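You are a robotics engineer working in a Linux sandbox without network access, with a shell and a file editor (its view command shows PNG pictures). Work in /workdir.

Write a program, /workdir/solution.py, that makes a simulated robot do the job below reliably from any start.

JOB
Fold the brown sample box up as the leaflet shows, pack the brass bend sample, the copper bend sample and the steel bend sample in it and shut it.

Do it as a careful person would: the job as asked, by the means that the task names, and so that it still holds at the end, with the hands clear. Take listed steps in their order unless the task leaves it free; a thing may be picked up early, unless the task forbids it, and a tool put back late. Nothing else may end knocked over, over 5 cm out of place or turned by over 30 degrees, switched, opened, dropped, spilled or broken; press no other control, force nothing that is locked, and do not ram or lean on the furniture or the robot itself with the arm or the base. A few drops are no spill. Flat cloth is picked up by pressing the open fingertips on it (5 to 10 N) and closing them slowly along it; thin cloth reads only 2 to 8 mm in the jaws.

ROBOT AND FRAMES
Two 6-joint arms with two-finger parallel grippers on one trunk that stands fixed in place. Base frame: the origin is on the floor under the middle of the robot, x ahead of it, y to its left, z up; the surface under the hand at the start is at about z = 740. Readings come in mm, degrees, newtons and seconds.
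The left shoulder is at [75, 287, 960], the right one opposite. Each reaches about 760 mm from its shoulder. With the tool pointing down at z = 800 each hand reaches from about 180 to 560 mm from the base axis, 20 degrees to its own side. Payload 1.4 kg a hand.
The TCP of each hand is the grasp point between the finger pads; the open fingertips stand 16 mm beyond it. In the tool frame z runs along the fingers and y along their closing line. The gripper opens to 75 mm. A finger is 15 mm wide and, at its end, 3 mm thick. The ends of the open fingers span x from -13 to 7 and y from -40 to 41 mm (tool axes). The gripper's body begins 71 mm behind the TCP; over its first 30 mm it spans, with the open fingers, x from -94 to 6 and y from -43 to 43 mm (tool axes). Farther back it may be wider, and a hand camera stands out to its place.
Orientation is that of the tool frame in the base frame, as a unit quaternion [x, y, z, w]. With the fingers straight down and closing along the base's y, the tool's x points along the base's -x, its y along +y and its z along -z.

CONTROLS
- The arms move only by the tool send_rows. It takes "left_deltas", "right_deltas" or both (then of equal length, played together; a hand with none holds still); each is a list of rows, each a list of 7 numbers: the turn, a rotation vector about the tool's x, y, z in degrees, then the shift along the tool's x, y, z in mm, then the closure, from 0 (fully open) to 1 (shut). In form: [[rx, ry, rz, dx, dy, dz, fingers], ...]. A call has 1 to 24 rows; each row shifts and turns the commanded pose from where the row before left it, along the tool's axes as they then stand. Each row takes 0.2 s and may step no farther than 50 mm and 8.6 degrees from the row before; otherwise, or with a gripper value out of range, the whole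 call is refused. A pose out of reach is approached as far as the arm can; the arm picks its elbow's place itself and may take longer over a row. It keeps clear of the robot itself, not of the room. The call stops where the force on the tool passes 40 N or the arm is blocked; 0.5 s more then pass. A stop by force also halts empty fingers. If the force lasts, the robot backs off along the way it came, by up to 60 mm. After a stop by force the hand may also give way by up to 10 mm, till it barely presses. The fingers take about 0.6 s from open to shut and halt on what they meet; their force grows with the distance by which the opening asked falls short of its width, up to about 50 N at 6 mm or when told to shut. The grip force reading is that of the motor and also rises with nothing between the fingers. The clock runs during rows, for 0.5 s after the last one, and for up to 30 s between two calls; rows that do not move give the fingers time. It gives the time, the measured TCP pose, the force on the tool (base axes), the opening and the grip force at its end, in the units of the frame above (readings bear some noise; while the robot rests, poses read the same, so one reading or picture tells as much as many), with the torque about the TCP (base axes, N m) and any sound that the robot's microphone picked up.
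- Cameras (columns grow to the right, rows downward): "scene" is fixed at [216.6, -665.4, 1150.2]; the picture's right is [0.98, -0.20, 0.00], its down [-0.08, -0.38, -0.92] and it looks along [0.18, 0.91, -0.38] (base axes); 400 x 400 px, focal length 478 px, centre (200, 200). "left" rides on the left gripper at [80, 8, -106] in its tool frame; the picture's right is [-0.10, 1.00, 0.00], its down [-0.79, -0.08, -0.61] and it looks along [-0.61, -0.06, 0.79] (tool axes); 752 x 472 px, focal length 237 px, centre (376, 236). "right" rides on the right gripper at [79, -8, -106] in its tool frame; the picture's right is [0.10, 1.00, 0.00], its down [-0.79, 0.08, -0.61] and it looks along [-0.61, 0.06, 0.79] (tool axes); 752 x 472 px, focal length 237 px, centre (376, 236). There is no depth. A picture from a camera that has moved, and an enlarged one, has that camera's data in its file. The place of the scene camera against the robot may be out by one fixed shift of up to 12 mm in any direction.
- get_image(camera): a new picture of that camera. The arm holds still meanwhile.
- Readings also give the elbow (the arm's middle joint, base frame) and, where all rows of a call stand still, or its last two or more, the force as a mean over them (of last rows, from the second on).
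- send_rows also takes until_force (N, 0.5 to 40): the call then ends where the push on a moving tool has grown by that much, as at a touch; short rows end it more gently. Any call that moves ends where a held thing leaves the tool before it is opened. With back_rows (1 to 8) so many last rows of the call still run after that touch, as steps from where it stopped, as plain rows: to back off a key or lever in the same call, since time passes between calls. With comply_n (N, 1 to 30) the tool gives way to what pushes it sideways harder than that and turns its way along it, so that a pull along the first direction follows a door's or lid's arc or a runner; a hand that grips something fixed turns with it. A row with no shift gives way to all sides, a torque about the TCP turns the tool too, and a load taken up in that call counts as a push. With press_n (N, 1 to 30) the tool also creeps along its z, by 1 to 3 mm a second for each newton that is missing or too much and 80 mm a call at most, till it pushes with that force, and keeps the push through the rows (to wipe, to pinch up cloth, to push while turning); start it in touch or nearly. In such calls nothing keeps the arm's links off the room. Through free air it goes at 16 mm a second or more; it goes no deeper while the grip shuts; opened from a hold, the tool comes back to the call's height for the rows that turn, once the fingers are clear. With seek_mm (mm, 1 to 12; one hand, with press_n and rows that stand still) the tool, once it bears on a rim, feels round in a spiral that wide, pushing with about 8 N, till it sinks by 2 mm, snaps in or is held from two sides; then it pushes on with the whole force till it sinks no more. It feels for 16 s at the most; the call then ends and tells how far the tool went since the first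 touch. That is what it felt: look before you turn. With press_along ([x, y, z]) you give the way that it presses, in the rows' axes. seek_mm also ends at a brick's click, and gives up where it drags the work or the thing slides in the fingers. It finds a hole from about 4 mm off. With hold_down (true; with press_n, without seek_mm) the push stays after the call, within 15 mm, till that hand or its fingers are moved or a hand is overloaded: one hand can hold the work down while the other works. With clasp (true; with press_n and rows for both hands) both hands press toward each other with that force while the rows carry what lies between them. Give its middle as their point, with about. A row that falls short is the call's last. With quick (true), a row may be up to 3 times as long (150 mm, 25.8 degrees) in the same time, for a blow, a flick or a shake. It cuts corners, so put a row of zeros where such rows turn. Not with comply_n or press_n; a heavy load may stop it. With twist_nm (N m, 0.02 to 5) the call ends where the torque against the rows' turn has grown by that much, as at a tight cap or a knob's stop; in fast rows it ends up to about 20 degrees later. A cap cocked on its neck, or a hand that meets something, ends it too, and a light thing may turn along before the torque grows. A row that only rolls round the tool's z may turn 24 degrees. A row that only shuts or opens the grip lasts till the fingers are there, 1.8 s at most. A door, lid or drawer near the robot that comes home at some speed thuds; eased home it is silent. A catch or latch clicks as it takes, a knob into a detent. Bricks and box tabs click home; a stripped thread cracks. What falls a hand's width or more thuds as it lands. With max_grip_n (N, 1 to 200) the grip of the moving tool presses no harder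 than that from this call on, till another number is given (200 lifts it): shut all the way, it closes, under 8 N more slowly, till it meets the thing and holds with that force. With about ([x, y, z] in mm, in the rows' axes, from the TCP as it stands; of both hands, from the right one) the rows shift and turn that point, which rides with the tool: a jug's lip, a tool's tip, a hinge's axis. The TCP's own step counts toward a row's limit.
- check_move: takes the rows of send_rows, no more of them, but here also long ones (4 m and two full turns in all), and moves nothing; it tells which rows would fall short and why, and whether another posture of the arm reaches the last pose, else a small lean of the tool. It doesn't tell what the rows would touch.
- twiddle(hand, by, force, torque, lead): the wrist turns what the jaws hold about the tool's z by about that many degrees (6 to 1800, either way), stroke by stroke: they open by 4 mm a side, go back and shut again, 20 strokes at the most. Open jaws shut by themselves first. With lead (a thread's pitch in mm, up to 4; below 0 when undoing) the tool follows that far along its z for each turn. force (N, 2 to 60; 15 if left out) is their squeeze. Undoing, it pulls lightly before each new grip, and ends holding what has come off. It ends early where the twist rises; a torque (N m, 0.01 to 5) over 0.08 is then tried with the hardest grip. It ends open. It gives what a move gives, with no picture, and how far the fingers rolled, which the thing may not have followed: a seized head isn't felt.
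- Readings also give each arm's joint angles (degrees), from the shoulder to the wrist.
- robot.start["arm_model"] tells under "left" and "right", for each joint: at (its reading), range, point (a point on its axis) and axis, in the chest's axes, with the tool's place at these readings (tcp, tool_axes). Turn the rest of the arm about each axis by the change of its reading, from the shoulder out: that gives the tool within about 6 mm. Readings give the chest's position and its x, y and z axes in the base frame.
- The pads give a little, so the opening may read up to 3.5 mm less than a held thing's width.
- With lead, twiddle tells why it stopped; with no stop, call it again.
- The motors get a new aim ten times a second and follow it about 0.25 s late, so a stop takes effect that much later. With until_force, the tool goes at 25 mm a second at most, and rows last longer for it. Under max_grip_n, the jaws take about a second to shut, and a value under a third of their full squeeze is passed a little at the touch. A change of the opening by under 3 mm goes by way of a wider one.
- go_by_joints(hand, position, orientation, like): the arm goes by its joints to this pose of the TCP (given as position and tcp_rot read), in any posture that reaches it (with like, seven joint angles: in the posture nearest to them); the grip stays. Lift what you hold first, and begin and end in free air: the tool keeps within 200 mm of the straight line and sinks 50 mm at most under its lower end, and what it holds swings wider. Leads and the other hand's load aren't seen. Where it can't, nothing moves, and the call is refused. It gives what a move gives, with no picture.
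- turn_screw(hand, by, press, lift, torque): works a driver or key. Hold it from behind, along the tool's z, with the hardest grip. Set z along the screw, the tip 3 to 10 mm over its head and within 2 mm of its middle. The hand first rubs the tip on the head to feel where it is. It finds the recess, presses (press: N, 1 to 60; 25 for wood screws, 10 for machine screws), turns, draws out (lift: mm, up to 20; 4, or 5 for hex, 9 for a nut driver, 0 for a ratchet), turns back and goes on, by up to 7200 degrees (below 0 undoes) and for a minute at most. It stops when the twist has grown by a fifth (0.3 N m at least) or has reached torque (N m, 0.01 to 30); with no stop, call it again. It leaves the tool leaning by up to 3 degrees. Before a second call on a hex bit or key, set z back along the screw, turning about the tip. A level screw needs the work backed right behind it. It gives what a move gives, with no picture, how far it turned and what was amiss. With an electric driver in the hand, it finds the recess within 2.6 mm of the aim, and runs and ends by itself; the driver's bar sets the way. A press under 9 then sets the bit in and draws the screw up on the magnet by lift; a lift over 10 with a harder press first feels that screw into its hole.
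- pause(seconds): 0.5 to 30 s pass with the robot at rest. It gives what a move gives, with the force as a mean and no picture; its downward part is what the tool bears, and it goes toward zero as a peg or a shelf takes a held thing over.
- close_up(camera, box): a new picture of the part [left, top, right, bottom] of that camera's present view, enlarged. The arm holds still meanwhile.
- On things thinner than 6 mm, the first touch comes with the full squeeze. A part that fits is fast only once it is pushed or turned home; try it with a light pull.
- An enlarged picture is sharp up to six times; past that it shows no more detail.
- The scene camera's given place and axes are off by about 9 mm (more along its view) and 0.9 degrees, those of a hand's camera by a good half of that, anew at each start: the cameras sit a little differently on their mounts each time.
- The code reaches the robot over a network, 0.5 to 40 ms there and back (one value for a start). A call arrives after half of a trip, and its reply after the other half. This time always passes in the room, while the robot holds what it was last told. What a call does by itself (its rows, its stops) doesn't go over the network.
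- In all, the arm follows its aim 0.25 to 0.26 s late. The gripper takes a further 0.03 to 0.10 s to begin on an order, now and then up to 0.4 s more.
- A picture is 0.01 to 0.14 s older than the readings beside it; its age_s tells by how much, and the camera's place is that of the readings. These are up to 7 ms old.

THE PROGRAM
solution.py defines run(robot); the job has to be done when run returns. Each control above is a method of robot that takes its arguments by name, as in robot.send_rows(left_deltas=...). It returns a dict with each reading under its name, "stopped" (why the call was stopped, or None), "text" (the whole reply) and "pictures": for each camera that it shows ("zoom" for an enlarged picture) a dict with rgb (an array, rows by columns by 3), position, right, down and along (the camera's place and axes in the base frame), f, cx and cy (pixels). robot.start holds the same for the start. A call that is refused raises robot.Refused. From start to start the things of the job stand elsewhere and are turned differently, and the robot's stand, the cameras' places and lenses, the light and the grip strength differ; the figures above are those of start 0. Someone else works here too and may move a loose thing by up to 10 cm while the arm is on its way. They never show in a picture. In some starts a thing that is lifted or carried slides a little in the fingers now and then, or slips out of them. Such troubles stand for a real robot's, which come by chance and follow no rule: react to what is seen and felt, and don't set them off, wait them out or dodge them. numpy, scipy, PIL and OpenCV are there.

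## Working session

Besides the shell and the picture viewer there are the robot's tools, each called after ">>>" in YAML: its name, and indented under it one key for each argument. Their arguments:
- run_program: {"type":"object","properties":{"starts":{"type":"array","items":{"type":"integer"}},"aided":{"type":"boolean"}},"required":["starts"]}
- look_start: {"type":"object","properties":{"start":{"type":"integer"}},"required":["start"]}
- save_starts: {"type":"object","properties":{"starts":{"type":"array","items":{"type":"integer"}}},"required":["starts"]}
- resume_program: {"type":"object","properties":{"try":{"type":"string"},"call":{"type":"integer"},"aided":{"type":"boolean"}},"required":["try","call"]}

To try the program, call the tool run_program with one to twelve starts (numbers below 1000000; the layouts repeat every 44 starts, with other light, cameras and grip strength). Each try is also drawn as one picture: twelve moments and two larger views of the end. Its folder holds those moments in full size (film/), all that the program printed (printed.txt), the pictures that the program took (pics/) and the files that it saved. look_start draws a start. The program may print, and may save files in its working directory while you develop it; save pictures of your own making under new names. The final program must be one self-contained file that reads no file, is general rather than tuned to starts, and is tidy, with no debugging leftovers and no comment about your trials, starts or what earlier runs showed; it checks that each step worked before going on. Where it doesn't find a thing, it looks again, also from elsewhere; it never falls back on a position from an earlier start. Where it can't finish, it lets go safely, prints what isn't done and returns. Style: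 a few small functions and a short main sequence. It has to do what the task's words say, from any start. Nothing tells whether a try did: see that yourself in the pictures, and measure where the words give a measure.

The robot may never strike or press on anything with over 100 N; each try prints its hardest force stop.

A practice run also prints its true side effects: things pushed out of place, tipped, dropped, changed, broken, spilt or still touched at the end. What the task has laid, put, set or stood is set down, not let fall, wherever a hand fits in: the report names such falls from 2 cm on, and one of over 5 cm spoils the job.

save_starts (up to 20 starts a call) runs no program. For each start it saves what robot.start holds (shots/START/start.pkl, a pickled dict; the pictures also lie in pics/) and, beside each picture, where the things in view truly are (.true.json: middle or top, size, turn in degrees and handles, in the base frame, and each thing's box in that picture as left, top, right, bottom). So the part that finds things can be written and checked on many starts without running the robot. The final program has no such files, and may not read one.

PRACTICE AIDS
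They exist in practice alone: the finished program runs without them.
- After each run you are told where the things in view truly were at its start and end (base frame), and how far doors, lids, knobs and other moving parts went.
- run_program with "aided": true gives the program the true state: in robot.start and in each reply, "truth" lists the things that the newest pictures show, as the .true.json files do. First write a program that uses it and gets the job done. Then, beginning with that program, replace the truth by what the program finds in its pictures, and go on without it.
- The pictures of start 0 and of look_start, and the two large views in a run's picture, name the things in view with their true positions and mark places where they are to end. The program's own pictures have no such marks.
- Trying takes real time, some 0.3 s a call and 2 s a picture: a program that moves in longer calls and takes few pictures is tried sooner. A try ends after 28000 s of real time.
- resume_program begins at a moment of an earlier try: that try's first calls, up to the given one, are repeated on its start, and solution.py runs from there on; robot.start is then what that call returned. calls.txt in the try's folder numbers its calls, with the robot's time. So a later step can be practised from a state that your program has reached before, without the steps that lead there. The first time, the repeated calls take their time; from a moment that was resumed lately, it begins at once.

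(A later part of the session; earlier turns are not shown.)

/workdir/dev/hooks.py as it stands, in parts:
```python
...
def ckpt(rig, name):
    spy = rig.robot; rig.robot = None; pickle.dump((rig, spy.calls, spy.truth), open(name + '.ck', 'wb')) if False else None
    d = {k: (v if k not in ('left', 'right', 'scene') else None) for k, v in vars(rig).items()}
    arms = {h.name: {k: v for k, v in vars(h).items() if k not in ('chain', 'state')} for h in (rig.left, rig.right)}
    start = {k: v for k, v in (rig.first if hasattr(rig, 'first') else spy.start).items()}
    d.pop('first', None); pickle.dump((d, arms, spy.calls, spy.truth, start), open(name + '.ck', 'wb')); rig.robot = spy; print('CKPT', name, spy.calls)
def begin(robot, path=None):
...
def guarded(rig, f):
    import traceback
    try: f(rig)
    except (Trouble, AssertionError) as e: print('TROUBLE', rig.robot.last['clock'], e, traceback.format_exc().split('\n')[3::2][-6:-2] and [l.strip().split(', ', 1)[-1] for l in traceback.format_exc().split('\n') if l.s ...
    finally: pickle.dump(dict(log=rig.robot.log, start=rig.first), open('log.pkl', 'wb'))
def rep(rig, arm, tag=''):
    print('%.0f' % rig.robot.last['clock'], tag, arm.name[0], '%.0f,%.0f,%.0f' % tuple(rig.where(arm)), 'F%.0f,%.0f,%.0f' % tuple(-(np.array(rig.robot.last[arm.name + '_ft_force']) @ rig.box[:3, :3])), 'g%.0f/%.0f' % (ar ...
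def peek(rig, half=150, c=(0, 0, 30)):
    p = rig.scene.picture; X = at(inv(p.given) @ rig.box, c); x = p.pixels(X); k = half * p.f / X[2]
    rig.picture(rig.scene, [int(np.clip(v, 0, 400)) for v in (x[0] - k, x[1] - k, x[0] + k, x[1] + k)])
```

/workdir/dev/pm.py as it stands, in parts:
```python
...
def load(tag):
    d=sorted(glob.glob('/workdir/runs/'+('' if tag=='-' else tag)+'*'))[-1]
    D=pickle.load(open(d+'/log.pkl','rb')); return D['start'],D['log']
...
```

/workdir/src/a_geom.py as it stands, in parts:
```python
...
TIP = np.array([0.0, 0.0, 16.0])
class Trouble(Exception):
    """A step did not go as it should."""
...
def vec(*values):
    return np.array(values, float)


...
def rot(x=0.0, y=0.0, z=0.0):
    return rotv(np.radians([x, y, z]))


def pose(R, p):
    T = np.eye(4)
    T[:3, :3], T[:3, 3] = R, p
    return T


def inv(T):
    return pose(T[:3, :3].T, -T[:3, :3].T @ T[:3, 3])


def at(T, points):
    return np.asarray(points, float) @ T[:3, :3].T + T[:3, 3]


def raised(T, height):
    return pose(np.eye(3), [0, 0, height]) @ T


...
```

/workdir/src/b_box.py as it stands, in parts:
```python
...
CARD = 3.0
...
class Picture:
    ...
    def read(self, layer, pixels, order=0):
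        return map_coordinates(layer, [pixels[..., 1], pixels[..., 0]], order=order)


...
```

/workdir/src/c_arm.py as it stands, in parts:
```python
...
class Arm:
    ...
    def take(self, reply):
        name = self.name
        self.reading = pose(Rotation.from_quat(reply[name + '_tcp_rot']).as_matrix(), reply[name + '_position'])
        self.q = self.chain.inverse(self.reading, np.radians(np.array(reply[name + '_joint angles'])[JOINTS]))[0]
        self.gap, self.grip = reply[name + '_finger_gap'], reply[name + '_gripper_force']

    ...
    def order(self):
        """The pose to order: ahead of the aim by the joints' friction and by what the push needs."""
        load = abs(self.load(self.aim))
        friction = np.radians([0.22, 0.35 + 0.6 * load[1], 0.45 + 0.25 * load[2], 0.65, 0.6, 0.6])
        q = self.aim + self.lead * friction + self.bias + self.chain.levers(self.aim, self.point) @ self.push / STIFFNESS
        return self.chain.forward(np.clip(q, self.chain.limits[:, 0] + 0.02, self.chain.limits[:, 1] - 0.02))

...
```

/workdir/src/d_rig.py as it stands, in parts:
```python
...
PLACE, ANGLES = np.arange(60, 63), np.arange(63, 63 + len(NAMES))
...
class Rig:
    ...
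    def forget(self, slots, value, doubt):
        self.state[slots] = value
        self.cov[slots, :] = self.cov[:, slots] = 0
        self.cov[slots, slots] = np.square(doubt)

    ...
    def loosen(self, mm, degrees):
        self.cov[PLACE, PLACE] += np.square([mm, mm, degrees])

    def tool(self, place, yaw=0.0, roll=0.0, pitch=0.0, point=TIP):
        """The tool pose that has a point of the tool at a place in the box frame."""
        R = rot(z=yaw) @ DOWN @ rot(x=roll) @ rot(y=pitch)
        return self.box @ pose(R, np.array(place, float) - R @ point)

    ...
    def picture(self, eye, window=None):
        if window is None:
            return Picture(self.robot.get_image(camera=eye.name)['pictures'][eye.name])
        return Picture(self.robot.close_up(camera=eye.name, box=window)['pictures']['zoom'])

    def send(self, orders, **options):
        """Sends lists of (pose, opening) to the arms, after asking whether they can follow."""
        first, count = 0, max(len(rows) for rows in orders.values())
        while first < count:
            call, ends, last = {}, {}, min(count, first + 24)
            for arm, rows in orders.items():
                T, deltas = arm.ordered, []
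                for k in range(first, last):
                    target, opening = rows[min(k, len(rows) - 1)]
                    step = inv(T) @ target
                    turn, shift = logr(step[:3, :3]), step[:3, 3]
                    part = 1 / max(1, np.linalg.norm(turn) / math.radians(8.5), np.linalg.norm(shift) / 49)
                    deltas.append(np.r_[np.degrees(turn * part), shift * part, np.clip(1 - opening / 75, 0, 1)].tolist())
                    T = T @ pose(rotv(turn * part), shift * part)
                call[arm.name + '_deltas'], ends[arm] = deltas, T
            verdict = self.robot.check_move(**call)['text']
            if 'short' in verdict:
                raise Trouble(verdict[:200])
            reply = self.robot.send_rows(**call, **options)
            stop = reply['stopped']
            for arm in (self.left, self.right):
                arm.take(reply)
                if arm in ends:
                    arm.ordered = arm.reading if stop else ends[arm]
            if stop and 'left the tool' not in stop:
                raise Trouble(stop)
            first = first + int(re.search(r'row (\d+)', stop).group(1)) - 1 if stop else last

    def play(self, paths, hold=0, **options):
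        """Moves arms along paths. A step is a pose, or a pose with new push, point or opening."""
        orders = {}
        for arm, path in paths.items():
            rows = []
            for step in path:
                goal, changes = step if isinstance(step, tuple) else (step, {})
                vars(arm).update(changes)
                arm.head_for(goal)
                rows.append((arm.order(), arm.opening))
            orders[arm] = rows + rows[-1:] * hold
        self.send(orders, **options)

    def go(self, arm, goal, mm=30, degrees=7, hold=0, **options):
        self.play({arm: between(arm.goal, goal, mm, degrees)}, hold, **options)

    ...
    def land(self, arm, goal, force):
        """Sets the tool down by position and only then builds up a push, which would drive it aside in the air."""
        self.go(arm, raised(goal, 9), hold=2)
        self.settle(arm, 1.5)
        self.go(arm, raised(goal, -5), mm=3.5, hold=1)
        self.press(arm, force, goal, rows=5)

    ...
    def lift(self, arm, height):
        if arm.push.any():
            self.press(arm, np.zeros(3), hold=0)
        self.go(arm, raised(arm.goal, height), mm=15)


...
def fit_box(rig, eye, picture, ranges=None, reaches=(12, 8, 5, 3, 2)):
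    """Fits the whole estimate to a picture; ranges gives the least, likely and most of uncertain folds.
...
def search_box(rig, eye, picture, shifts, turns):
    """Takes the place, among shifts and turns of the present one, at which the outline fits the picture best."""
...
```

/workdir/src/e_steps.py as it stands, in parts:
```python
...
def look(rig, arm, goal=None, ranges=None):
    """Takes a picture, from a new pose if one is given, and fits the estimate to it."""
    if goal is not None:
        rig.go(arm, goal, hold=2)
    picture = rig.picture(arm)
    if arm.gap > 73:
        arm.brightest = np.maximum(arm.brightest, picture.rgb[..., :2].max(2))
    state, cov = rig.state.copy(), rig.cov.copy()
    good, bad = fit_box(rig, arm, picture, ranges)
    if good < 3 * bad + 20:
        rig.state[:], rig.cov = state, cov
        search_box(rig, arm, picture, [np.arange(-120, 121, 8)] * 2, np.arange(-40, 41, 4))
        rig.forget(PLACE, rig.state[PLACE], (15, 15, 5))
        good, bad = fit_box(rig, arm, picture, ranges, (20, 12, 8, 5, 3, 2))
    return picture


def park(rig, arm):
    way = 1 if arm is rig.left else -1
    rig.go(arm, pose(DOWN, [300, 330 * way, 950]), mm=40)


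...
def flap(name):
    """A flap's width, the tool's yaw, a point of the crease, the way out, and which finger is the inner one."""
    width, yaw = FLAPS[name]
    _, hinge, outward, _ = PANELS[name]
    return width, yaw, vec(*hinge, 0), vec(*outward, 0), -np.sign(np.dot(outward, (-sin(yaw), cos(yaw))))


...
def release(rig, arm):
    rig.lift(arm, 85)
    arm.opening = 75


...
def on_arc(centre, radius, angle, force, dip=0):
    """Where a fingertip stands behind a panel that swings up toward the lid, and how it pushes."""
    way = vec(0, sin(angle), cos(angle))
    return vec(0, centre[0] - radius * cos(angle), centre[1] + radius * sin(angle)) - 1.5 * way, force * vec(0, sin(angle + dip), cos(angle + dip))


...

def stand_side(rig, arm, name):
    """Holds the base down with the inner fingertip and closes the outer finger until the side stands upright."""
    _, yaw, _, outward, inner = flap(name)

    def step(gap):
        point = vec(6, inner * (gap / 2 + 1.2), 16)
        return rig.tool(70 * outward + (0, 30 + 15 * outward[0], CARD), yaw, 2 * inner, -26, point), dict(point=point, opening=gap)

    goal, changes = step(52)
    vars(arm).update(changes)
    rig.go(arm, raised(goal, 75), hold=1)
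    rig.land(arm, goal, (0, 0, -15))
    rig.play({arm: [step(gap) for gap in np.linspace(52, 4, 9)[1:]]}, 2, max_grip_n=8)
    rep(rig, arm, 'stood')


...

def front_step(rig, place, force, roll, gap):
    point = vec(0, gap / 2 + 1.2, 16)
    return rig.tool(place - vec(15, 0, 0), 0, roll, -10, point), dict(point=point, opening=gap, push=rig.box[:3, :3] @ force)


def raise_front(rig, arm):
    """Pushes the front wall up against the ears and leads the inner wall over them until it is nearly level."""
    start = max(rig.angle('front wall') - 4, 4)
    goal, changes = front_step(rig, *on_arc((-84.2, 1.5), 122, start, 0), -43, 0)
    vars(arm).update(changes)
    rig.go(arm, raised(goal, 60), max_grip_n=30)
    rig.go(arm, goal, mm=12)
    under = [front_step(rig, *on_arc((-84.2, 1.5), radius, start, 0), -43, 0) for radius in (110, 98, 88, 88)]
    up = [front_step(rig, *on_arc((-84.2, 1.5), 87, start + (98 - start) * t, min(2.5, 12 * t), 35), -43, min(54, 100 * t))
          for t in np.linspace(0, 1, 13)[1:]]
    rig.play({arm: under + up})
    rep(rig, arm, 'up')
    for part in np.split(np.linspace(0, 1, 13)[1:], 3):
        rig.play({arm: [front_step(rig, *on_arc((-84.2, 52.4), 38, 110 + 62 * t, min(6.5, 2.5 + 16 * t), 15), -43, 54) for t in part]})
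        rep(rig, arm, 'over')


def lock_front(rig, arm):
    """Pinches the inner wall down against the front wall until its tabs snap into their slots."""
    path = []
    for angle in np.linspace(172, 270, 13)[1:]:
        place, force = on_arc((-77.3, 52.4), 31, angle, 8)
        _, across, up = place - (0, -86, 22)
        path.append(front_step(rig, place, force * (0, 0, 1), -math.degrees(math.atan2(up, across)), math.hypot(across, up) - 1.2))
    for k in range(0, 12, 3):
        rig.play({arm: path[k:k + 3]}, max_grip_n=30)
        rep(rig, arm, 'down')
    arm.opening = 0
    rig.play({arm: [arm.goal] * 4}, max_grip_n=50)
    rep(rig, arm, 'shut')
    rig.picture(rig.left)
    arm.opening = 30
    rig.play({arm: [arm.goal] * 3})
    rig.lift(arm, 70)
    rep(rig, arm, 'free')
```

View /tmp/m.png

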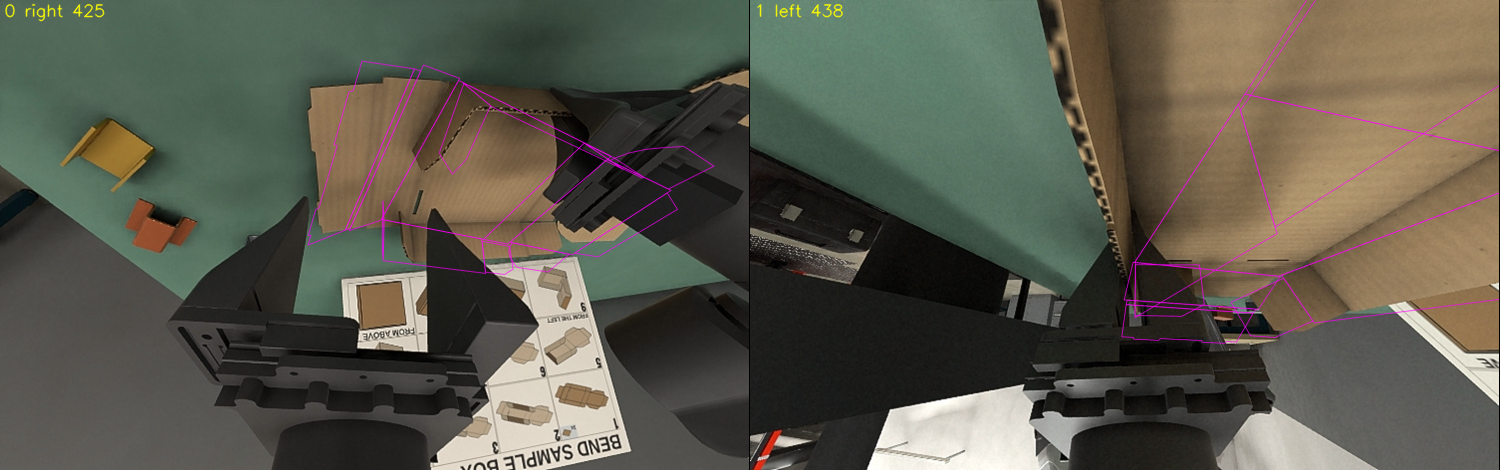

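View /workdir/runs/055_start13/film/02_425s.png

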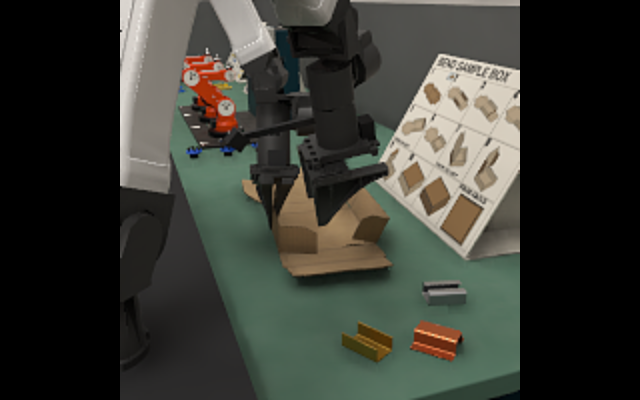

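```bash
cd /workdir
cat runs/054_start13/printed.txt; ls runs/054_start13; tail -5 runs/054_start13/calls.txt | cut -c1-200; cat dev/x7.py; cat dev/reach2.py; grep -n "def roll_front" -A45 runs/054_start13/solution.py | head -70
```

```text
408 under r -4,-164,38 F2,2,-2 g0/10 NS=66 FS=63 NFE=70 FFE=64 FW=30 WT=5 IW=6 NW=18 FW=16 T=14
410 up r -2,-122,78 F-0,1,3 g50/0 NFE=74 FFE=73 FW=60 WT=7
412 up r -2,-75,82 F2,5,-2 g52/0 NFE=96 FFE=96 FW=92 IW=8
413 over r -3,-61,76 F3,5,-5 g52/0 NFE=111 FFE=110 FW=99 WT=15 IW=14
415 over r -3,-54,70 F2,4,-6 g52/0 NS=64 NFE=119 FFE=119 FW=101 WT=25 IW=17
416 over r -3,-49,65 F2,4,-8 g52/1 NFE=128 FFE=128 FW=103 WT=33
417 over r -3,-47,61 F1,3,-10 g52/1 NS=65 FS=65 NFE=135 FFE=135 WT=39
418 down r -2,-43,58 F1,6,-11 g48/0 FS=68 NFE=144 FFE=145 FW=106 WT=45
420 down r -2,-38,36 F3,3,-6 g44/1 NS=63 FS=63 NFE=167 FFE=167 FW=109 WT=87 IW=14
422 down r 0,-37,24 F2,3,-5 g38/1 NFE=172 FFE=172 WT=104
!! 423.1 [('stopped', 'stopped in row 5 (right hand): the held thing left the tool; the commanded pose is now the measured one'), ('stopped in row 5 (right hand)', 'the held thing left the tool; the commanded pose is now the measured one')]
TROUBLE 423.1 stopped: stopped in row 5 (right hand): the held thing left the tool; the commanded pose is now the measured one ['line 969, in job', 'line 888, in roll_front', 'line 481, in play']
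calls.txt
film
film.png
log.pkl
pics
printed.txt
solution.py
521 420.3 s check_move
522 421.7 s send_rows
523 421.7 s get_image
524 421.8 s check_move
525 423.1 s send_rows
import re
def ask(robot, paths):
    call = {}
    for arm, poses in paths.items():
        T, rows = arm.reading, []
        for G in poses:
            S = inv(T) @ G; rows.append(np.r_[np.degrees(logr(S[:3, :3])), S[:3, 3], 1.0].tolist()); T = G
        call[arm.name + '_deltas'] = rows
    return robot.check_move(**call)['text']
def run(robot):
    rig = Rig(robot); L, R = rig.left, rig.right
    park(rig, L); park(rig, R); rig.state[PLACE] = 0; rng = np.random.default_rng(0); out = []
    t0 = time.time()
    for n in range(160):
        arm = (L, R)[n % 2]; s = 1 if arm is L else -1
        yaw = rng.choice([0, 0, -90 * s]); roll = rng.uniform(-25, 25) if yaw else s * rng.uniform(0, 50); pitch = rng.uniform(-40, 5)
        y, z = rng.uniform(-100, 150) + (120 if arm is L else 0), rng.uniform(-60, 80)
        P = [rig.tool((400, y, 120), yaw, roll, pitch)] + [rig.tool((x, y, z), yaw, roll, pitch) for x in np.linspace(380, 160, 23)]
        out.append((arm.name, P, ask(robot, {arm: P})))
    print(time.time() - t0); pickle.dump(out, open('body.pkl', 'wb')); out = []
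    for arm in (L, R): arm.opening = 0
    rig.play({L: [L.goal] * 4, R: [R.goal] * 4})
    for n in range(300):
        def ori(s):
            yaw = rng.choice([0, 0, -90 * s]); return (yaw, rng.uniform(-20, 20), rng.uniform(-35, 10)) if yaw else (0, s * rng.uniform(-10, 45), rng.uniform(-30, 5))
        a, b = ori(1), ori(-1); x, z = 400 + rng.uniform(-90, 50), 40 + rng.uniform(-40, 60)
        PR = [rig.tool((390, 10, 40), *b)] * 24
        PL = [rig.tool((x, 330, z), *a)] + [rig.tool((x, y, z), *a) for y in np.linspace(250, -14, 23)]
        out.append((PL, PR[0], ask(robot, {L: PL, R: PR})))
    print(time.time() - t0); pickle.dump(out, open('arms.pkl', 'wb'))
import pickle,sys,glob
for f in sorted(glob.glob('/workdir/src/[a-y]_*.py')): exec(open(f).read())
class Rb: start=pickle.load(open('/workdir/shots/13/start.pkl','rb'))
rig=Rig(Rb); L,R=rig.left,rig.right
def margin(h,T):
    best=(-99,'x')
    for q6 in(0,-90,90):
        q,e=h.chain.inverse(T,np.radians([0,40,90,40,90,q6])); q,e=h.chain.inverse(T,q)
        m=np.degrees(np.minimum(q-h.chain.limits[:,0],h.chain.limits[:,1]-q)); m[2]=min(m[2],167-np.degrees(q[2]))
        best=max(best,(m.min() if e<1 else -e,str(m.argmin()+1)))
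    return best
def study(items,xs=(360,395,430),ys=(100,175,250),yaw=0):
    for name,h,*a in items:
        out=[]
        for x in xs:
            for y in ys: rig.state[PLACE]=(x,y,yaw); m,j=margin(h,rig.tool(*a)); out.append('%4.0f:%s'%(m,j))
            out.append('|')
        print('%-16s'%name,h.name[0],' '.join(out))
863:def roll_front(rig, arm):
864-    """Raises the front wall, leads the inner wall over the ears and squeezes it home."""
865-    def step(place, force, roll, gap):
866-        point = vec(0, gap / 2 + 2.5, 16)
867-        return rig.tool(place, 0, roll, -10, point), dict(point=point, opening=gap, push=rig.box[:3, :3] @ force)
868-
869-    start = max(rig.angle('front wall') - 4, 4)
870-    goal, changes = step(*on_arc((-84.2, 1.5), 122, start, 0), -40, 0)
871-    vars(arm).update(changes)
872-    rig.go(arm, raised(goal, 60), max_grip_n=20)
873-    rig.go(arm, goal, mm=12)
874-    rig.play({arm: [step(*on_arc((-84.2, 1.5), radius, start, 0), -45, 0) for radius in (110, 98, 86, 86)]})
875-    rep(rig, arm, 'under')
876-    for part in np.split(np.linspace(0, 1, 13)[1:], 2):
877-        rig.play({arm: [step(*on_arc((-84.2, 1.5), 85, start + (100 - start) * t, min(2.5, 12 * t), 35), -45 + 17 * t, min(52, 100 * t)) for t in part]})
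878-        rep(rig, arm, 'up')
879-    for part in np.split(np.linspace(0, 1, 13)[1:], 4):
880-        rig.play({arm: [step(*on_arc((-76, 52), 35, 110 + 70 * t, min(6, 2.5 + 14 * t), 25), -28 + 8 * t, 52) for t in part]})
881-        rep(rig, arm, 'over')
882-        rig.picture(rig.left)
883-    for part in np.split(np.linspace(0, 1, 13)[1:], 3):
884-        rig.play({arm: [step((0, -41 - 4 * t, 54 - 39 * t), vec(0, 0, -6 + 4 * t), -20 + 20 * t, 52 - 12 * t) for t in part]})
885-        rep(rig, arm, 'down')
886-    rig.picture(rig.left)
887-    for gaps in ((34, 28, 22), (16, 10), (4, 0)):
888-        rig.play({arm: [(step((0, -84 + max(gap, 10), 15), np.zeros(3), 0, max(gap, 10))[0], dict(opening=gap, push=np.zeros(3))) for gap in gaps]}, 2, max_grip_n=50)
889-        rep(rig, arm, 'shut')
890-    rig.picture(rig.left)
891-    rig.play({arm: [step((0, -64, 15), np.zeros(3), 0, 30)]}, 2)
892-    rig.lift(arm, 70)
893-    rep(rig, arm, 'free')
894-    rig.picture(rig.left)
895-
896-
897-# ================================================================ development only
898-import pickle, time
899-np.set_printoptions(precision=1, suppress=True, linewidth=220)
900-TRUE = {'near': 'left', 'far': 'right'}
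901-def true_name(n): return 'brown sample box ' + {'tuck': 'lid flap', 'near wing': 'left lid wing', 'far wing': 'right lid wing'}.get(n, ' '.join(TRUE.get(w, w) for w in n.split()))
902-class Spy:
903-    def __init__(s, robot):
904-        s.r, s.start, s.Refused, s.calls, s.log, s.rig, s.last, s.truth = robot, robot.start, robot.Refused, 0, [], None, robot.start, {}
905-        s.truth.update({t['name']: t for t in robot.start.get('truth') or []})
906-    def __getattr__(s, n):
907-        def call(**k):
908-            r = getattr(s.r, n)(**k); s.calls += 1
```

```bash
cd /workdir; python3 - <<'E'
import pickle,numpy as np
np.set_printoptions(precision=1,suppress=True,linewidth=200)
D=pickle.load(open('runs/055_start13/log.pkl','rb'))
for e in D['log']:
    r=e['r']
    if 453<r['clock']<468: print(e['kind'],r['clock'],r['left_ft_force'],r['left_position'],r['left_finger_gap'],r['left_gripper_force'],'|',r['right_ft_force'],r['right_position'],r['right_finger_gap'],(r['stopped'] or '')[:30])
print([k for k in r])
E
cat runs/055_start13/calls.txt | sed -n '550,566p'
```

```text
send_rows 454.4 [3.3, -1.7, 14.4] [481.6, 114.9, 758.9] 16.0 1.1 | [-2.7, -3.3, 8.9] [338.7, 30.9, 779.8] 54.0 
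get_image 454.4 [3.3, -1.7, 14.4] [481.6, 114.9, 758.9] 16.0 1.1 | [-2.7, -3.3, 8.9] [338.7, 30.9, 779.8] 54.0 
send_rows 455.6 [-1.8, -2.8, 14.0] [476.9, 116.4, 758.4] 8.5 11.5 | [-0.7, -0.8, 4.9] [340.1, 35.4, 773.8] 43.2 
send_rows 457.0 [-1.5, -2.0, 13.9] [476.9, 116.4, 758.4] 8.2 11.4 | [-1.6, -2.1, 2.6] [340.6, 36.6, 769.5] 38.8 
send_rows 458.1 [-1.0, -1.7, 13.7] [476.9, 116.5, 758.4] 8.0 10.6 | [-2.5, -3.2, 1.4] [348.0, 43.5, 773.8] 21.5 
send_rows 459.3 [-0.4, -1.4, 14.1] [476.9, 116.6, 758.4] 8.0 9.6 | [-2.5, -3.6, 1.7] [351.4, 47.2, 782.8] 9.0 
send_rows 460.8 [-0.4, 0.5, 4.4] [472.5, 116.4, 760.9] 4.8 3.6 | [-0.8, -0.1, 0.0] [345.8, 64.0, 785.7] 2.2 stopped in row 4 (left hand): 
send_rows 461.6 [0.1, -0.5, 5.0] [472.4, 116.0, 761.9] 4.5 4.2 | [-4.0, -2.4, -0.5] [345.3, 63.4, 784.9] 2.0 
get_image 461.6 [0.1, -0.5, 5.0] [472.4, 116.0, 761.9] 4.5 4.2 | [-4.0, -2.4, -0.5] [345.3, 63.4, 784.9] 2.0 
send_rows 462.7 [-0.6, 0.2, 0.7] [472.2, 115.6, 762.3] 4.0 1.2 | [0.4, -0.6, 0.7] [347.0, 46.6, 784.3] 30.0 stopped in row 2 (left hand): 
send_rows 463.7 [0.0, -0.9, 0.8] [472.2, 115.6, 762.3] 4.0 1.7 | [-1.1, -1.4, 0.8] [347.5, 46.7, 783.7] 30.0 
send_rows 465.1 [0.4, 0.0, 0.3] [472.2, 115.6, 762.3] 4.0 1.2 | [-1.6, -1.0, 0.7] [347.7, 46.8, 783.6] 30.0 
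send_rows 466.6 [-0.5, 0.3, 0.7] [472.2, 115.6, 762.3] 4.0 1.6 | [-0.6, 0.0, -0.8] [351.0, 47.1, 846.5] 30.0 
['stopped', 'clock', 'left_position', 'left_tcp_rot', 'left_ft_force', 'left_wrist_torque', 'left_finger_gap', 'left_gripper_force', 'left_joint angles', 'left_elbow', 'right_position', 'right_tcp_rot', 'right_ft_force', 'right_wrist_torque', 'right_finger_gap', 'right_gripper_force', 'right_joint angles', 'right_elbow', "left joints allow a turn about the tool's z of", 'chest position', 'chest axes']
550 451.9 s check_move
551 454.4 s send_rows
552 454.4 s get_image
553 454.5 s check_move
554 455.6 s send_rows
555 455.6 s check_move
556 457.0 s send_rows
557 457.0 s check_move
558 458.1 s send_rows
559 458.2 s check_move
560 459.3 s send_rows
561 459.4 s check_move
562 460.8 s send_rows
563 460.9 s check_move
564 461.6 s send_rows
565 461.6 s get_image
566 461.7 s check_move
```

```bash
cd /workdir; python3 - <<'E'
import pickle,numpy as np,glob
for f in sorted(glob.glob('runs/0[45]*/log.pkl')):
    D=pickle.load(open(f,'rb'))
    if not isinstance(D,dict): continue
    L=D['log']
    for i,e in enumerate(L):
        r=e.get('r') or {}
        if r.get('stopped') and e['kind']=='send_rows':
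            p=L[i-1]['r']; print(f[5:16],r['stopped'][:70],p['left_ft_force'],r['left_ft_force'],'|',p['right_ft_force'],r['right_ft_force'])
E
```

```text
041_start8/ stopped in row 2 (left hand): the force on the tool passed its limit a [2.2, -1.7, 19.9] [-2.3, 0.9, 2.0] | [0.3, 1.0, 0.0] [0.3, -0.3, -0.4]
048_start13 stopped in row 4 (right hand): the force on the tool passed its limit  [2.0, -0.1, 10.8] [0.7, 1.5, 3.1] | [-4.0, -8.6, 12.7] [-1.0, 0.9, 1.0]
054_start13 stopped in row 5 (right hand): the held thing left the tool; the comma [0.9, -0.1, 13.7] [0.0, 0.7, 3.8] | [-2.3, -3.0, 4.8] [-1.7, -2.2, -0.3]
055_start13 stopped in row 4 (left hand): the held thing left the tool; the comman [-0.4, -1.4, 14.1] [-0.4, 0.5, 4.4] | [-2.5, -3.6, 1.7] [-0.8, -0.1, 0.0]
055_start13 stopped in row 2 (left hand): the held thing left the tool; the comman [0.1, -0.5, 5.0] [-0.6, 0.2, 0.7] | [-4.0, -2.4, -0.5] [0.4, -0.6, 0.7]
```

```bash
cd /workdir; python3 - <<'E'
import re
p='src/d_rig.py'; s=open(p).read()
old=s[s.index("            for arm in (self.left, self.right):\n                arm.take(reply)"):s.index("    def play(")]
new='''            for arm in (self.left, self.right):
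                arm.take(reply)
                arm.ordered = arm.reading if stop else ends.get(arm, arm.ordered)
            if not stop:
                first = last
            elif 'left the tool' in stop:
                first, count = first + int(re.search(r'row (\\d+)', stop).group(1)) - 1, count + 2
                for arm in {self.left, self.right} - set(orders):
                    self.send({arm: [(arm.order(), arm.opening)] * 3})
            else:
                raise Trouble(stop)

'''
s=s.replace(old,new); open(p,'w').write(s)
p='src/e_steps.py'; s=open(p).read()
old=s[s.index("    state, cov = rig.state.copy(), rig.cov.copy()"):s.index("def park(")]
new='''    state, cov = rig.state.copy(), rig.cov.copy()
    good, bad = fit_box(rig, arm, picture, ranges)
    if good < 3 * bad + 20:
        fitted = rig.state.copy(), rig.cov
        rig.state[:], rig.cov = state, cov
        search_box(rig, arm, picture, [np.arange(-120, 121, 8)] * 2, np.arange(-40, 41, 4))
        rig.forget(PLACE, rig.state[PLACE], (15, 15, 5))
        if np.subtract(*fit_box(rig, arm, picture, ranges, (20, 12, 8, 5, 3, 2))) < good - bad + 10:
            rig.state[:], rig.cov = fitted
    return picture


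'''
s=s.replace(old,new)
old=s[s.index("def stand_side("):s.index("def front_step(")]
new='''def straddle(rig, arm, name):
    """Holds the base down with the inner fingertip while the outer finger waits outside a side."""
    _, yaw, _, outward, inner = flap(name)
    arm.opening, arm.point = 52, vec(6, inner * 27.2, 16)
    goal = rig.tool(70 * outward + (0, 30 + 15 * outward[0], CARD), yaw, 2 * inner, -26, arm.point)
    rig.go(arm, raised(goal, 75), hold=1)
    rig.land(arm, goal, (0, 0, -15))


def regrip(rig, arm, opening, hold=0, **options):
    """Changes the opening while the inner fingertip stays where it is."""
    path = []
    for gap in np.linspace(arm.opening, opening, 8)[1:]:
        point = vec(6, np.sign(arm.point[1]) * (gap / 2 + 1.2), 16)
        path.append((pose(arm.goal[:3, :3], at(arm.goal, arm.point - point)), dict(point=point, opening=gap)))
    rig.play({arm: path}, hold, **options)


'''
s=s.replace(old,new)
old=s[s.index("    rig.play({arm: under + up})"):s.index("def lock_front(")]
new='''    rig.play({arm: under + up})
    rep(rig, arm, 'up')


def level_front(rig, arm):
    for part in np.split(np.linspace(0, 1, 13)[1:], 3):
        rig.play({arm: [front_step(rig, *on_arc((-84.2, 52.4), 38, 100 + 72 * t, min(6.5, 2.5 + 16 * t), 15), -43, 54) for t in part]})
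        rep(rig, arm, 'over')


'''
s=s.replace(old,new).replace("start + (98 - start) * t","start + (88 - start) * t")
open(p,'w').write(s)
E
cat > dev/x6.py <<'E'
def job(rig):
    L, R = rig.left, rig.right
    park(rig, R); release(rig, L)
    straddle(rig, L, 'near side')
    rig.loosen(3, 2)
    look(rig, R, rig.tool((-30, -150, 100), 0, -10, -10), {'front wall': (5, 30, 50)}); print(rig.state[PLACE])
    raise_front(rig, R)
    regrip(rig, L, 6, 3, max_grip_n=10); rep(rig, L, 'stood'); ckpt(rig, 'stood')
    level_front(rig, R); rig.picture(L); ckpt(rig, 'level')
    regrip(rig, L, 52); rig.lift(L, 75); rep(rig, L, 'off'); rig.picture(L)
    straddle(rig, L, 'far side'); regrip(rig, L, 6, 3, max_grip_n=10); rep(rig, L, 'stood'); rig.picture(L); ckpt(rig, 'both')
    lock_front(rig, R); park(rig, R); regrip(rig, L, 52); rig.lift(L, 75); rep(rig, L, 'off'); park(rig, L); peek(rig)
    ckpt(rig, 'rolled')
def run(robot): guarded(begin(robot, '053_start13/scooped'), job)
E
sh dev/mk2 x6 13 20
```

```text
[379.7 120.4  -7.8]
CKPT stood 518
CKPT level 524
CKPT both 540
CKPT rolled 566
time 63.800000000000004
lock_front arms 10
```

>>> resume_program:
  try: "053_start13"
  call: 494
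  aided: true

```text
start 13: the program ran to its end; ended at 477 s after 86 calls; force stops 0; side effects: none; picture: runs/056_start13/film.png
truly, at the start (base frame, mm): brown sample box middle [410.0, 108.0, 742.0], turned -9.0 degrees; brass bend sample middle [328.0, -221.0, 749.0], turned 119.0 degrees; brown sample box inside top [411.0, 110.0, 743.0], turned -9.0 degrees; copper bend sample middle [410.0, -242.0, 749.0], turned 131.0 degrees; steel bend sample middle [470.0, -155.0, 749.0], turned -16.0 degrees; brown sample box left front ear middle [289.0, 16.0, 742.0], turned to 0.0 degrees (shut 90.0, open 0.0); brown sample box left side middle [307.0, 125.0, 742.0], turned to -0.0 degrees (shut 90.0, open 0.0); brown sample box front wall middle [393.0, 0.0, 742.0], turned to 0.0 degrees (shut 90.0, open 0.0); brown sample box wall top middle [388.0, -29.0, 742.0], turned to 0.0 degrees (shut 90.0, open 0.0); brown sample box inner wall middle [383.0, -57.0, 742.0], turned to 0.0 degrees (shut 90.0, open 0.0); brown sample box left back ear middle [325.0, 233.0, 742.0], turned to -0.0 degrees (shut 90.0, open 0.0); brown sample box back wall middle [428.0, 216.0, 742.0], turned to -0.1 degrees (shut 90.0, open 0.0); brown sample box right front ear middle [496.0, -17.0, 742.0], turned to 0.0 degrees (shut 90.0, open 0.0); brown sample box right side middle [514.0, 91.0, 742.0], turned to -0.0 degrees (shut 90.0, open 0.0); brown sample box left lid wing middle [353.0, 338.0, 741.0], turned to 0.0 degrees (shut 90.0, open 0.0); brown sample box right back ear middle [531.0, 199.0, 742.0], turned to -0.0 degrees (shut 90.0, open 0.0)
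truly, at the end (base frame, mm): brown sample box middle [382.0, 126.0, 741.0], turned -7.0 degrees; brass bend sample middle [328.0, -221.0, 749.0], turned 119.0 degrees; brown sample box inside top [382.0, 127.0, 743.0], turned -7.0 degrees; copper bend sample middle [410.0, -242.0, 749.0], turned 131.0 degrees; steel bend sample middle [470.0, -155.0, 749.0], turned -15.0 degrees; brown sample box left lid wing middle [317.0, 353.0, 748.0], turned to 18.1 degrees (shut 90.0, open 0.0); brown sample box left back ear middle [310.0, 245.0, 766.0], turned to -0.8 degrees (shut 90.0, open 0.0); brown sample box lid middle [409.0, 338.0, 742.0], turned to -0.2 degrees (shut 90.0, open 0.0); brown sample box back wall middle [396.0, 235.0, 742.0], turned to 0.1 degrees (shut 90.0, open 0.0); brown sample box lid flap middle [422.0, 437.0, 747.0], turned to 13.8 degrees (shut 90.0, open 0.0); brown sample box left side middle [296.0, 137.0, 766.0], turned to 72.5 degrees (shut 90.0, open 0.0); brown sample box right back ear middle [482.0, 223.0, 766.0], turned to -0.9 degrees (shut 90.0, open 0.0); brown sample box right lid wing middle [502.0, 330.0, 747.0], turned to 16.3 degrees (shut 90.0, open 0.0); brown sample box right side middle [468.0, 115.0, 766.0], turned to 74.1 degrees (shut 90.0, open 0.0); brown sample box left front ear middle [312.0, 45.0, 774.0], turned to 73.9 degrees (shut 90.0, open 0.0); brown sample box inner wall middle [370.0, 32.0, 803.0], turned to 37.7 degrees (shut 90.0, open 0.0)
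truly, parts that move: brown sample box left front ear turns from 90 (shut) to 0 (open) degrees: 0 at the start, 0 to 95.3 on the way, 73.9 at the end; brown sample box left side turns from 90 (shut) to 0 (open) degrees: -0 at the start, -0 to 91.9 on the way, 72.5 at the end; brown sample box front wall turns from 90 (shut) to 0 (open) degrees: 0 at the start, 0 to 90.8 on the way, 51 at the end; brown sample box wall top turns from 90 (shut) to 0 (open) degrees: 0 at the start, 0 to 97.4 on the way, 54.2 at the end; brown sample box inner wall turns from 90 (shut) to 0 (open) degrees: 0 at the start, 0 to 72.8 on the way, 37.7 at the end; brown sample box left back ear turns from 90 (shut) to 0 (open) degrees: -0 at the start, -0.8 to -0 on the way, -0.8 at the end; brown sample box back wall turns from 90 (shut) to 0 (open) degrees: -0.1 at the start, -0.1 to 1.9 on the way, 0.1 at the end; brown sample box right front ear turns from 90 (shut) to 0 (open) degrees: 0 at the start, 0 to 124.8 on the way, 75 at the end
[379.9 120.6  -7.9]
430 up r -18,-93,84 F2,4,-1 g54/0 NS=65 FS=63 NFE=85 FFE=84 FW=80 WT=9 IW=8 NW=18 FW=16 T=14
433 stood l -76,18,1 F2,2,-15 g9/6 NS=92 NFE=90
CKPT stood 523
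435 over r -19,-68,79 F1,5,-5 g54/0 NS=88 FFE=97 FW=91 WT=17 IW=15
436 over r -19,-58,68 F1,4,-7 g54/1 FS=67 FFE=108 WT=41 IW=17
438 over r -19,-53,58 F3,5,-12 g54/2 FS=77 FFE=120 WT=62
CKPT level 530
442 off l -68,13,78 F0,-0,1 g52/0 FS=79 NFE=95 FFE=122 WT=65
455 stood l 71,46,1 F-3,0,-12 g7/1 FS=89 FFE=90 WT=81
CKPT both 552
456 down r -19,-51,38 F1,0,-6 g44/2 NS=90 NFE=90 FW=88 WT=97 IW=23
457 down r -18,-52,28 F1,0,-4 g32/2 IW=42
458 down r -17,-61,21 F2,1,-3 g21/3 IW=62
460 down r -18,-67,25 F1,6,-0 g20/29 WT=95 IW=65
461 shut r -18,-68,26 F2,5,-0 g19/45 WT=89 IW=73 BW=2
!! 462.8 [('right hand out of reach, approached as far as the arm can', "row 1 (row 1: the arm can't take that pose from this posture; short by 0.0 mm and 5.0 degrees)")]
466 free r -18,-80,91 F1,1,1 g30/0 NS=73 NFE=74 FFE=87 FW=52 WT=54 IW=38 BW=0
473 off l 71,46,76 F2,-0,2 g52/0 FS=74 FFE=75
CKPT rolled 580
```

```bash
cd /workdir
python3 - <<'E'
p='src/e_steps.py'; s=open(p).read()
old=s[s.index("    arm.opening = 0\n    rig.play({arm: [arm.goal] * 4}, max_grip_n=50)"):]
new='''    arm.opening = 0
    rig.play({arm: [arm.goal] * 3}, max_grip_n=200)
    rep(rig, arm, 'shut')
    level = arm.goal
    for roll in (-14, 0, -14, 0, 10, 0):
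        turn = pose(rot(x=roll), TIP - rot(x=roll) @ TIP)
        rig.go(arm, level @ turn, degrees=4, hold=1)
        z = (inv(rig.box) @ arm.pose)[:3, 2]
        rep(rig, arm, 'roll %d/%.0f' % (roll, -math.degrees(math.asin(z[1]))))
    rig.picture(rig.left)
    arm.opening = 30
    rig.play({arm: [arm.goal] * 3})
    rig.lift(arm, 70)
    rep(rig, arm, 'free')
'''
s=s.replace(old,new); open(p,'w').write(s)
E
cat > dev/x8.py <<'E'
def job(rig):
    L, R = rig.left, rig.right
    lock_front(rig, R); park(rig, R); regrip(rig, L, 52); rig.lift(L, 75); rep(rig, L, 'off'); park(rig, L); peek(rig)
    ckpt(rig, 'rolled')
def run(robot): guarded(begin(robot, '056_start13/both'), job)
E
sh dev/mk2 x8 13 20
```

```text
CKPT rolled 590
time 28.7
lock_front arms 1
```

```bash
cd /workdir; sed -i 's/for roll in (-14, 0, -14, 0, 10, 0):/for roll in (-14, 0, -20, 0):/' src/e_steps.py; sh dev/mk2 x8 13 20
```

```text
CKPT rolled 586
time 26.499999999999996
lock_front arms 10
```

>>> resume_program:
  try: "056_start13"
  call: 552
  aided: true

```text
start 13: the program ran to its end; ended at 486 s after 40 calls; force stops 0; side effects: none; picture: runs/057_start13/film.png
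truly, at the start (base frame, mm): brown sample box middle [410.0, 108.0, 742.0], turned -9.0 degrees; brass bend sample middle [328.0, -221.0, 749.0], turned 119.0 degrees; brown sample box inside top [411.0, 110.0, 743.0], turned -9.0 degrees; copper bend sample middle [410.0, -242.0, 749.0], turned 131.0 degrees; steel bend sample middle [470.0, -155.0, 749.0], turned -16.0 degrees; brown sample box left front ear middle [289.0, 16.0, 742.0], turned to 0.0 degrees (shut 90.0, open 0.0); brown sample box left side middle [307.0, 125.0, 742.0], turned to -0.0 degrees (shut 90.0, open 0.0); brown sample box front wall middle [393.0, 0.0, 742.0], turned to 0.0 degrees (shut 90.0, open 0.0); brown sample box wall top middle [388.0, -29.0, 742.0], turned to 0.0 degrees (shut 90.0, open 0.0); brown sample box inner wall middle [383.0, -57.0, 742.0], turned to 0.0 degrees (shut 90.0, open 0.0); brown sample box left back ear middle [325.0, 233.0, 742.0], turned to -0.0 degrees (shut 90.0, open 0.0); brown sample box back wall middle [428.0, 216.0, 742.0], turned to -0.1 degrees (shut 90.0, open 0.0); brown sample box right front ear middle [496.0, -17.0, 742.0], turned to 0.0 degrees (shut 90.0, open 0.0); brown sample box right side middle [514.0, 91.0, 742.0], turned to -0.0 degrees (shut 90.0, open 0.0); brown sample box left lid wing middle [353.0, 338.0, 741.0], turned to 0.0 degrees (shut 90.0, open 0.0); brown sample box right back ear middle [531.0, 199.0, 742.0], turned to -0.0 degrees (shut 90.0, open 0.0)
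truly, at the end (base frame, mm): brown sample box middle [383.0, 119.0, 742.0], turned -4.0 degrees; brass bend sample middle [328.0, -221.0, 749.0], turned 119.0 degrees; brown sample box inside top [383.0, 120.0, 743.0], turned -4.0 degrees; copper bend sample middle [410.0, -242.0, 749.0], turned 131.0 degrees; steel bend sample middle [470.0, -155.0, 749.0], turned -15.0 degrees; brown sample box left lid wing middle [306.0, 343.0, 748.0], turned to 18.1 degrees (shut 90.0, open 0.0); brown sample box left back ear middle [311.0, 234.0, 767.0], turned to -0.8 degrees (shut 90.0, open 0.0); brown sample box lid middle [399.0, 332.0, 741.0], turned to 0.0 degrees (shut 90.0, open 0.0); brown sample box back wall middle [391.0, 228.0, 742.0], turned to -0.0 degrees (shut 90.0, open 0.0); brown sample box lid flap middle [407.0, 431.0, 747.0], turned to 13.8 degrees (shut 90.0, open 0.0); brown sample box right back ear middle [471.0, 222.0, 767.0], turned to -0.9 degrees (shut 90.0, open 0.0); brown sample box right lid wing middle [492.0, 328.0, 747.0], turned to 16.3 degrees (shut 90.0, open 0.0); brown sample box left side middle [303.0, 125.0, 767.0], turned to 88.6 degrees (shut 90.0, open 0.0); brown sample box right side middle [462.0, 113.0, 767.0], turned to 88.6 degrees (shut 90.0, open 0.0); brown sample box wall top middle [376.0, 38.0, 793.0], turned to 76.4 degrees (shut 90.0, open 0.0); brown sample box left front ear middle [326.0, 42.0, 768.0], turned to 89.6 degrees (shut 90.0, open 0.0)
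truly, parts that move: brown sample box left front ear turns from 90 (shut) to 0 (open) degrees: 0 at the start, 0 to 95.3 on the way, 89.6 at the end; brown sample box left side turns from 90 (shut) to 0 (open) degrees: -0 at the start, -0 to 91.9 on the way, 88.6 at the end; brown sample box front wall turns from 90 (shut) to 0 (open) degrees: 0 at the start, 0 to 90.8 on the way, 89.6 at the end; brown sample box wall top turns from 90 (shut) to 0 (open) degrees: 0 at the start, 0 to 97.3 on the way, 76.4 at the end; brown sample box inner wall turns from 90 (shut) to 0 (open) degrees: 0 at the start, 0 to 115.2 on the way, 102.5 at the end; brown sample box left back ear turns from 90 (shut) to 0 (open) degrees: -0 at the start, -0.8 to -0 on the way, -0.8 at the end; brown sample box back wall turns from 90 (shut) to 0 (open) degrees: -0.1 at the start, -1.3 to 1.1 on the way, -0 at the end; brown sample box right front ear turns from 90 (shut) to 0 (open) degrees: 0 at the start, 0 to 124.8 on the way, 89.6 at the end
456 down r -19,-51,37 F1,1,-6 g44/2 NS=90 FS=90 NFE=90 FFE=90 FW=88 WT=97 IW=24 NW=18 FW=16 T=14
457 down r -18,-52,28 F2,1,-5 g32/1 IW=42
!! 458.8 [('stopped', 'stopped in row 3 (right hand): the held thing left the tool; the commanded pose is now the measured one'), ('stopped in row 3 (right hand)', 'the held thing left the tool; the commanded pose is now the measured one')]
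461 down r -17,-61,20 F1,-2,-2 g22/2 IW=62
462 down r -18,-67,23 F3,4,-0 g20/28 WT=94 IW=67
464 shut r -19,-72,23 F3,4,-1 g8/51 NS=88 FW=90 WT=70 IW=110
465 roll -14/-9 r -18,-79,24 F-2,-9,-2 g11/52 WT=64 IW=113
467 roll 0/3 r -23,-78,26 F5,6,-3 g9/52 WT=75 IW=105
469 roll -20/-15 r -23,-79,26 F-3,-9,-3 g14/52 WT=56 IW=115
470 roll 0/3 r -25,-80,25 F4,7,-2 g9/52 WT=77 IW=104
!! 472.2 [('right hand out of reach, approached as far as the arm can', "row 1 (row 1: the arm can't take that pose from this posture; short by 0.0 mm and 4.0 degrees)")]
475 free r -17,-82,87 F1,1,0 g30/0 
483 off l 70,43,75 F1,1,2 g52/0 
CKPT rolled 592
```

```bash
cd /workdir
python3 - <<'E'
import pickle,numpy as np
D=pickle.load(open('runs/057_start13/log.pkl','rb'))
ks=set()
for e in D['log']: ks|=set(e['r'])
print([k for k in ks if not k.startswith(('left_','right_'))])
E
grep -i -n "click\|sound" runs/057_start13/*.txt | head; python3 dev/pm.py 057 "" 2
```

```text
['right hand out of reach, approached as far as the arm can', 'stopped', 'chest axes', 'chest position', "right joints allow a turn about the tool's z of", 'clock', 'stopped in row 3 (right hand)', "left joints allow a turn about the tool's z of"]
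```

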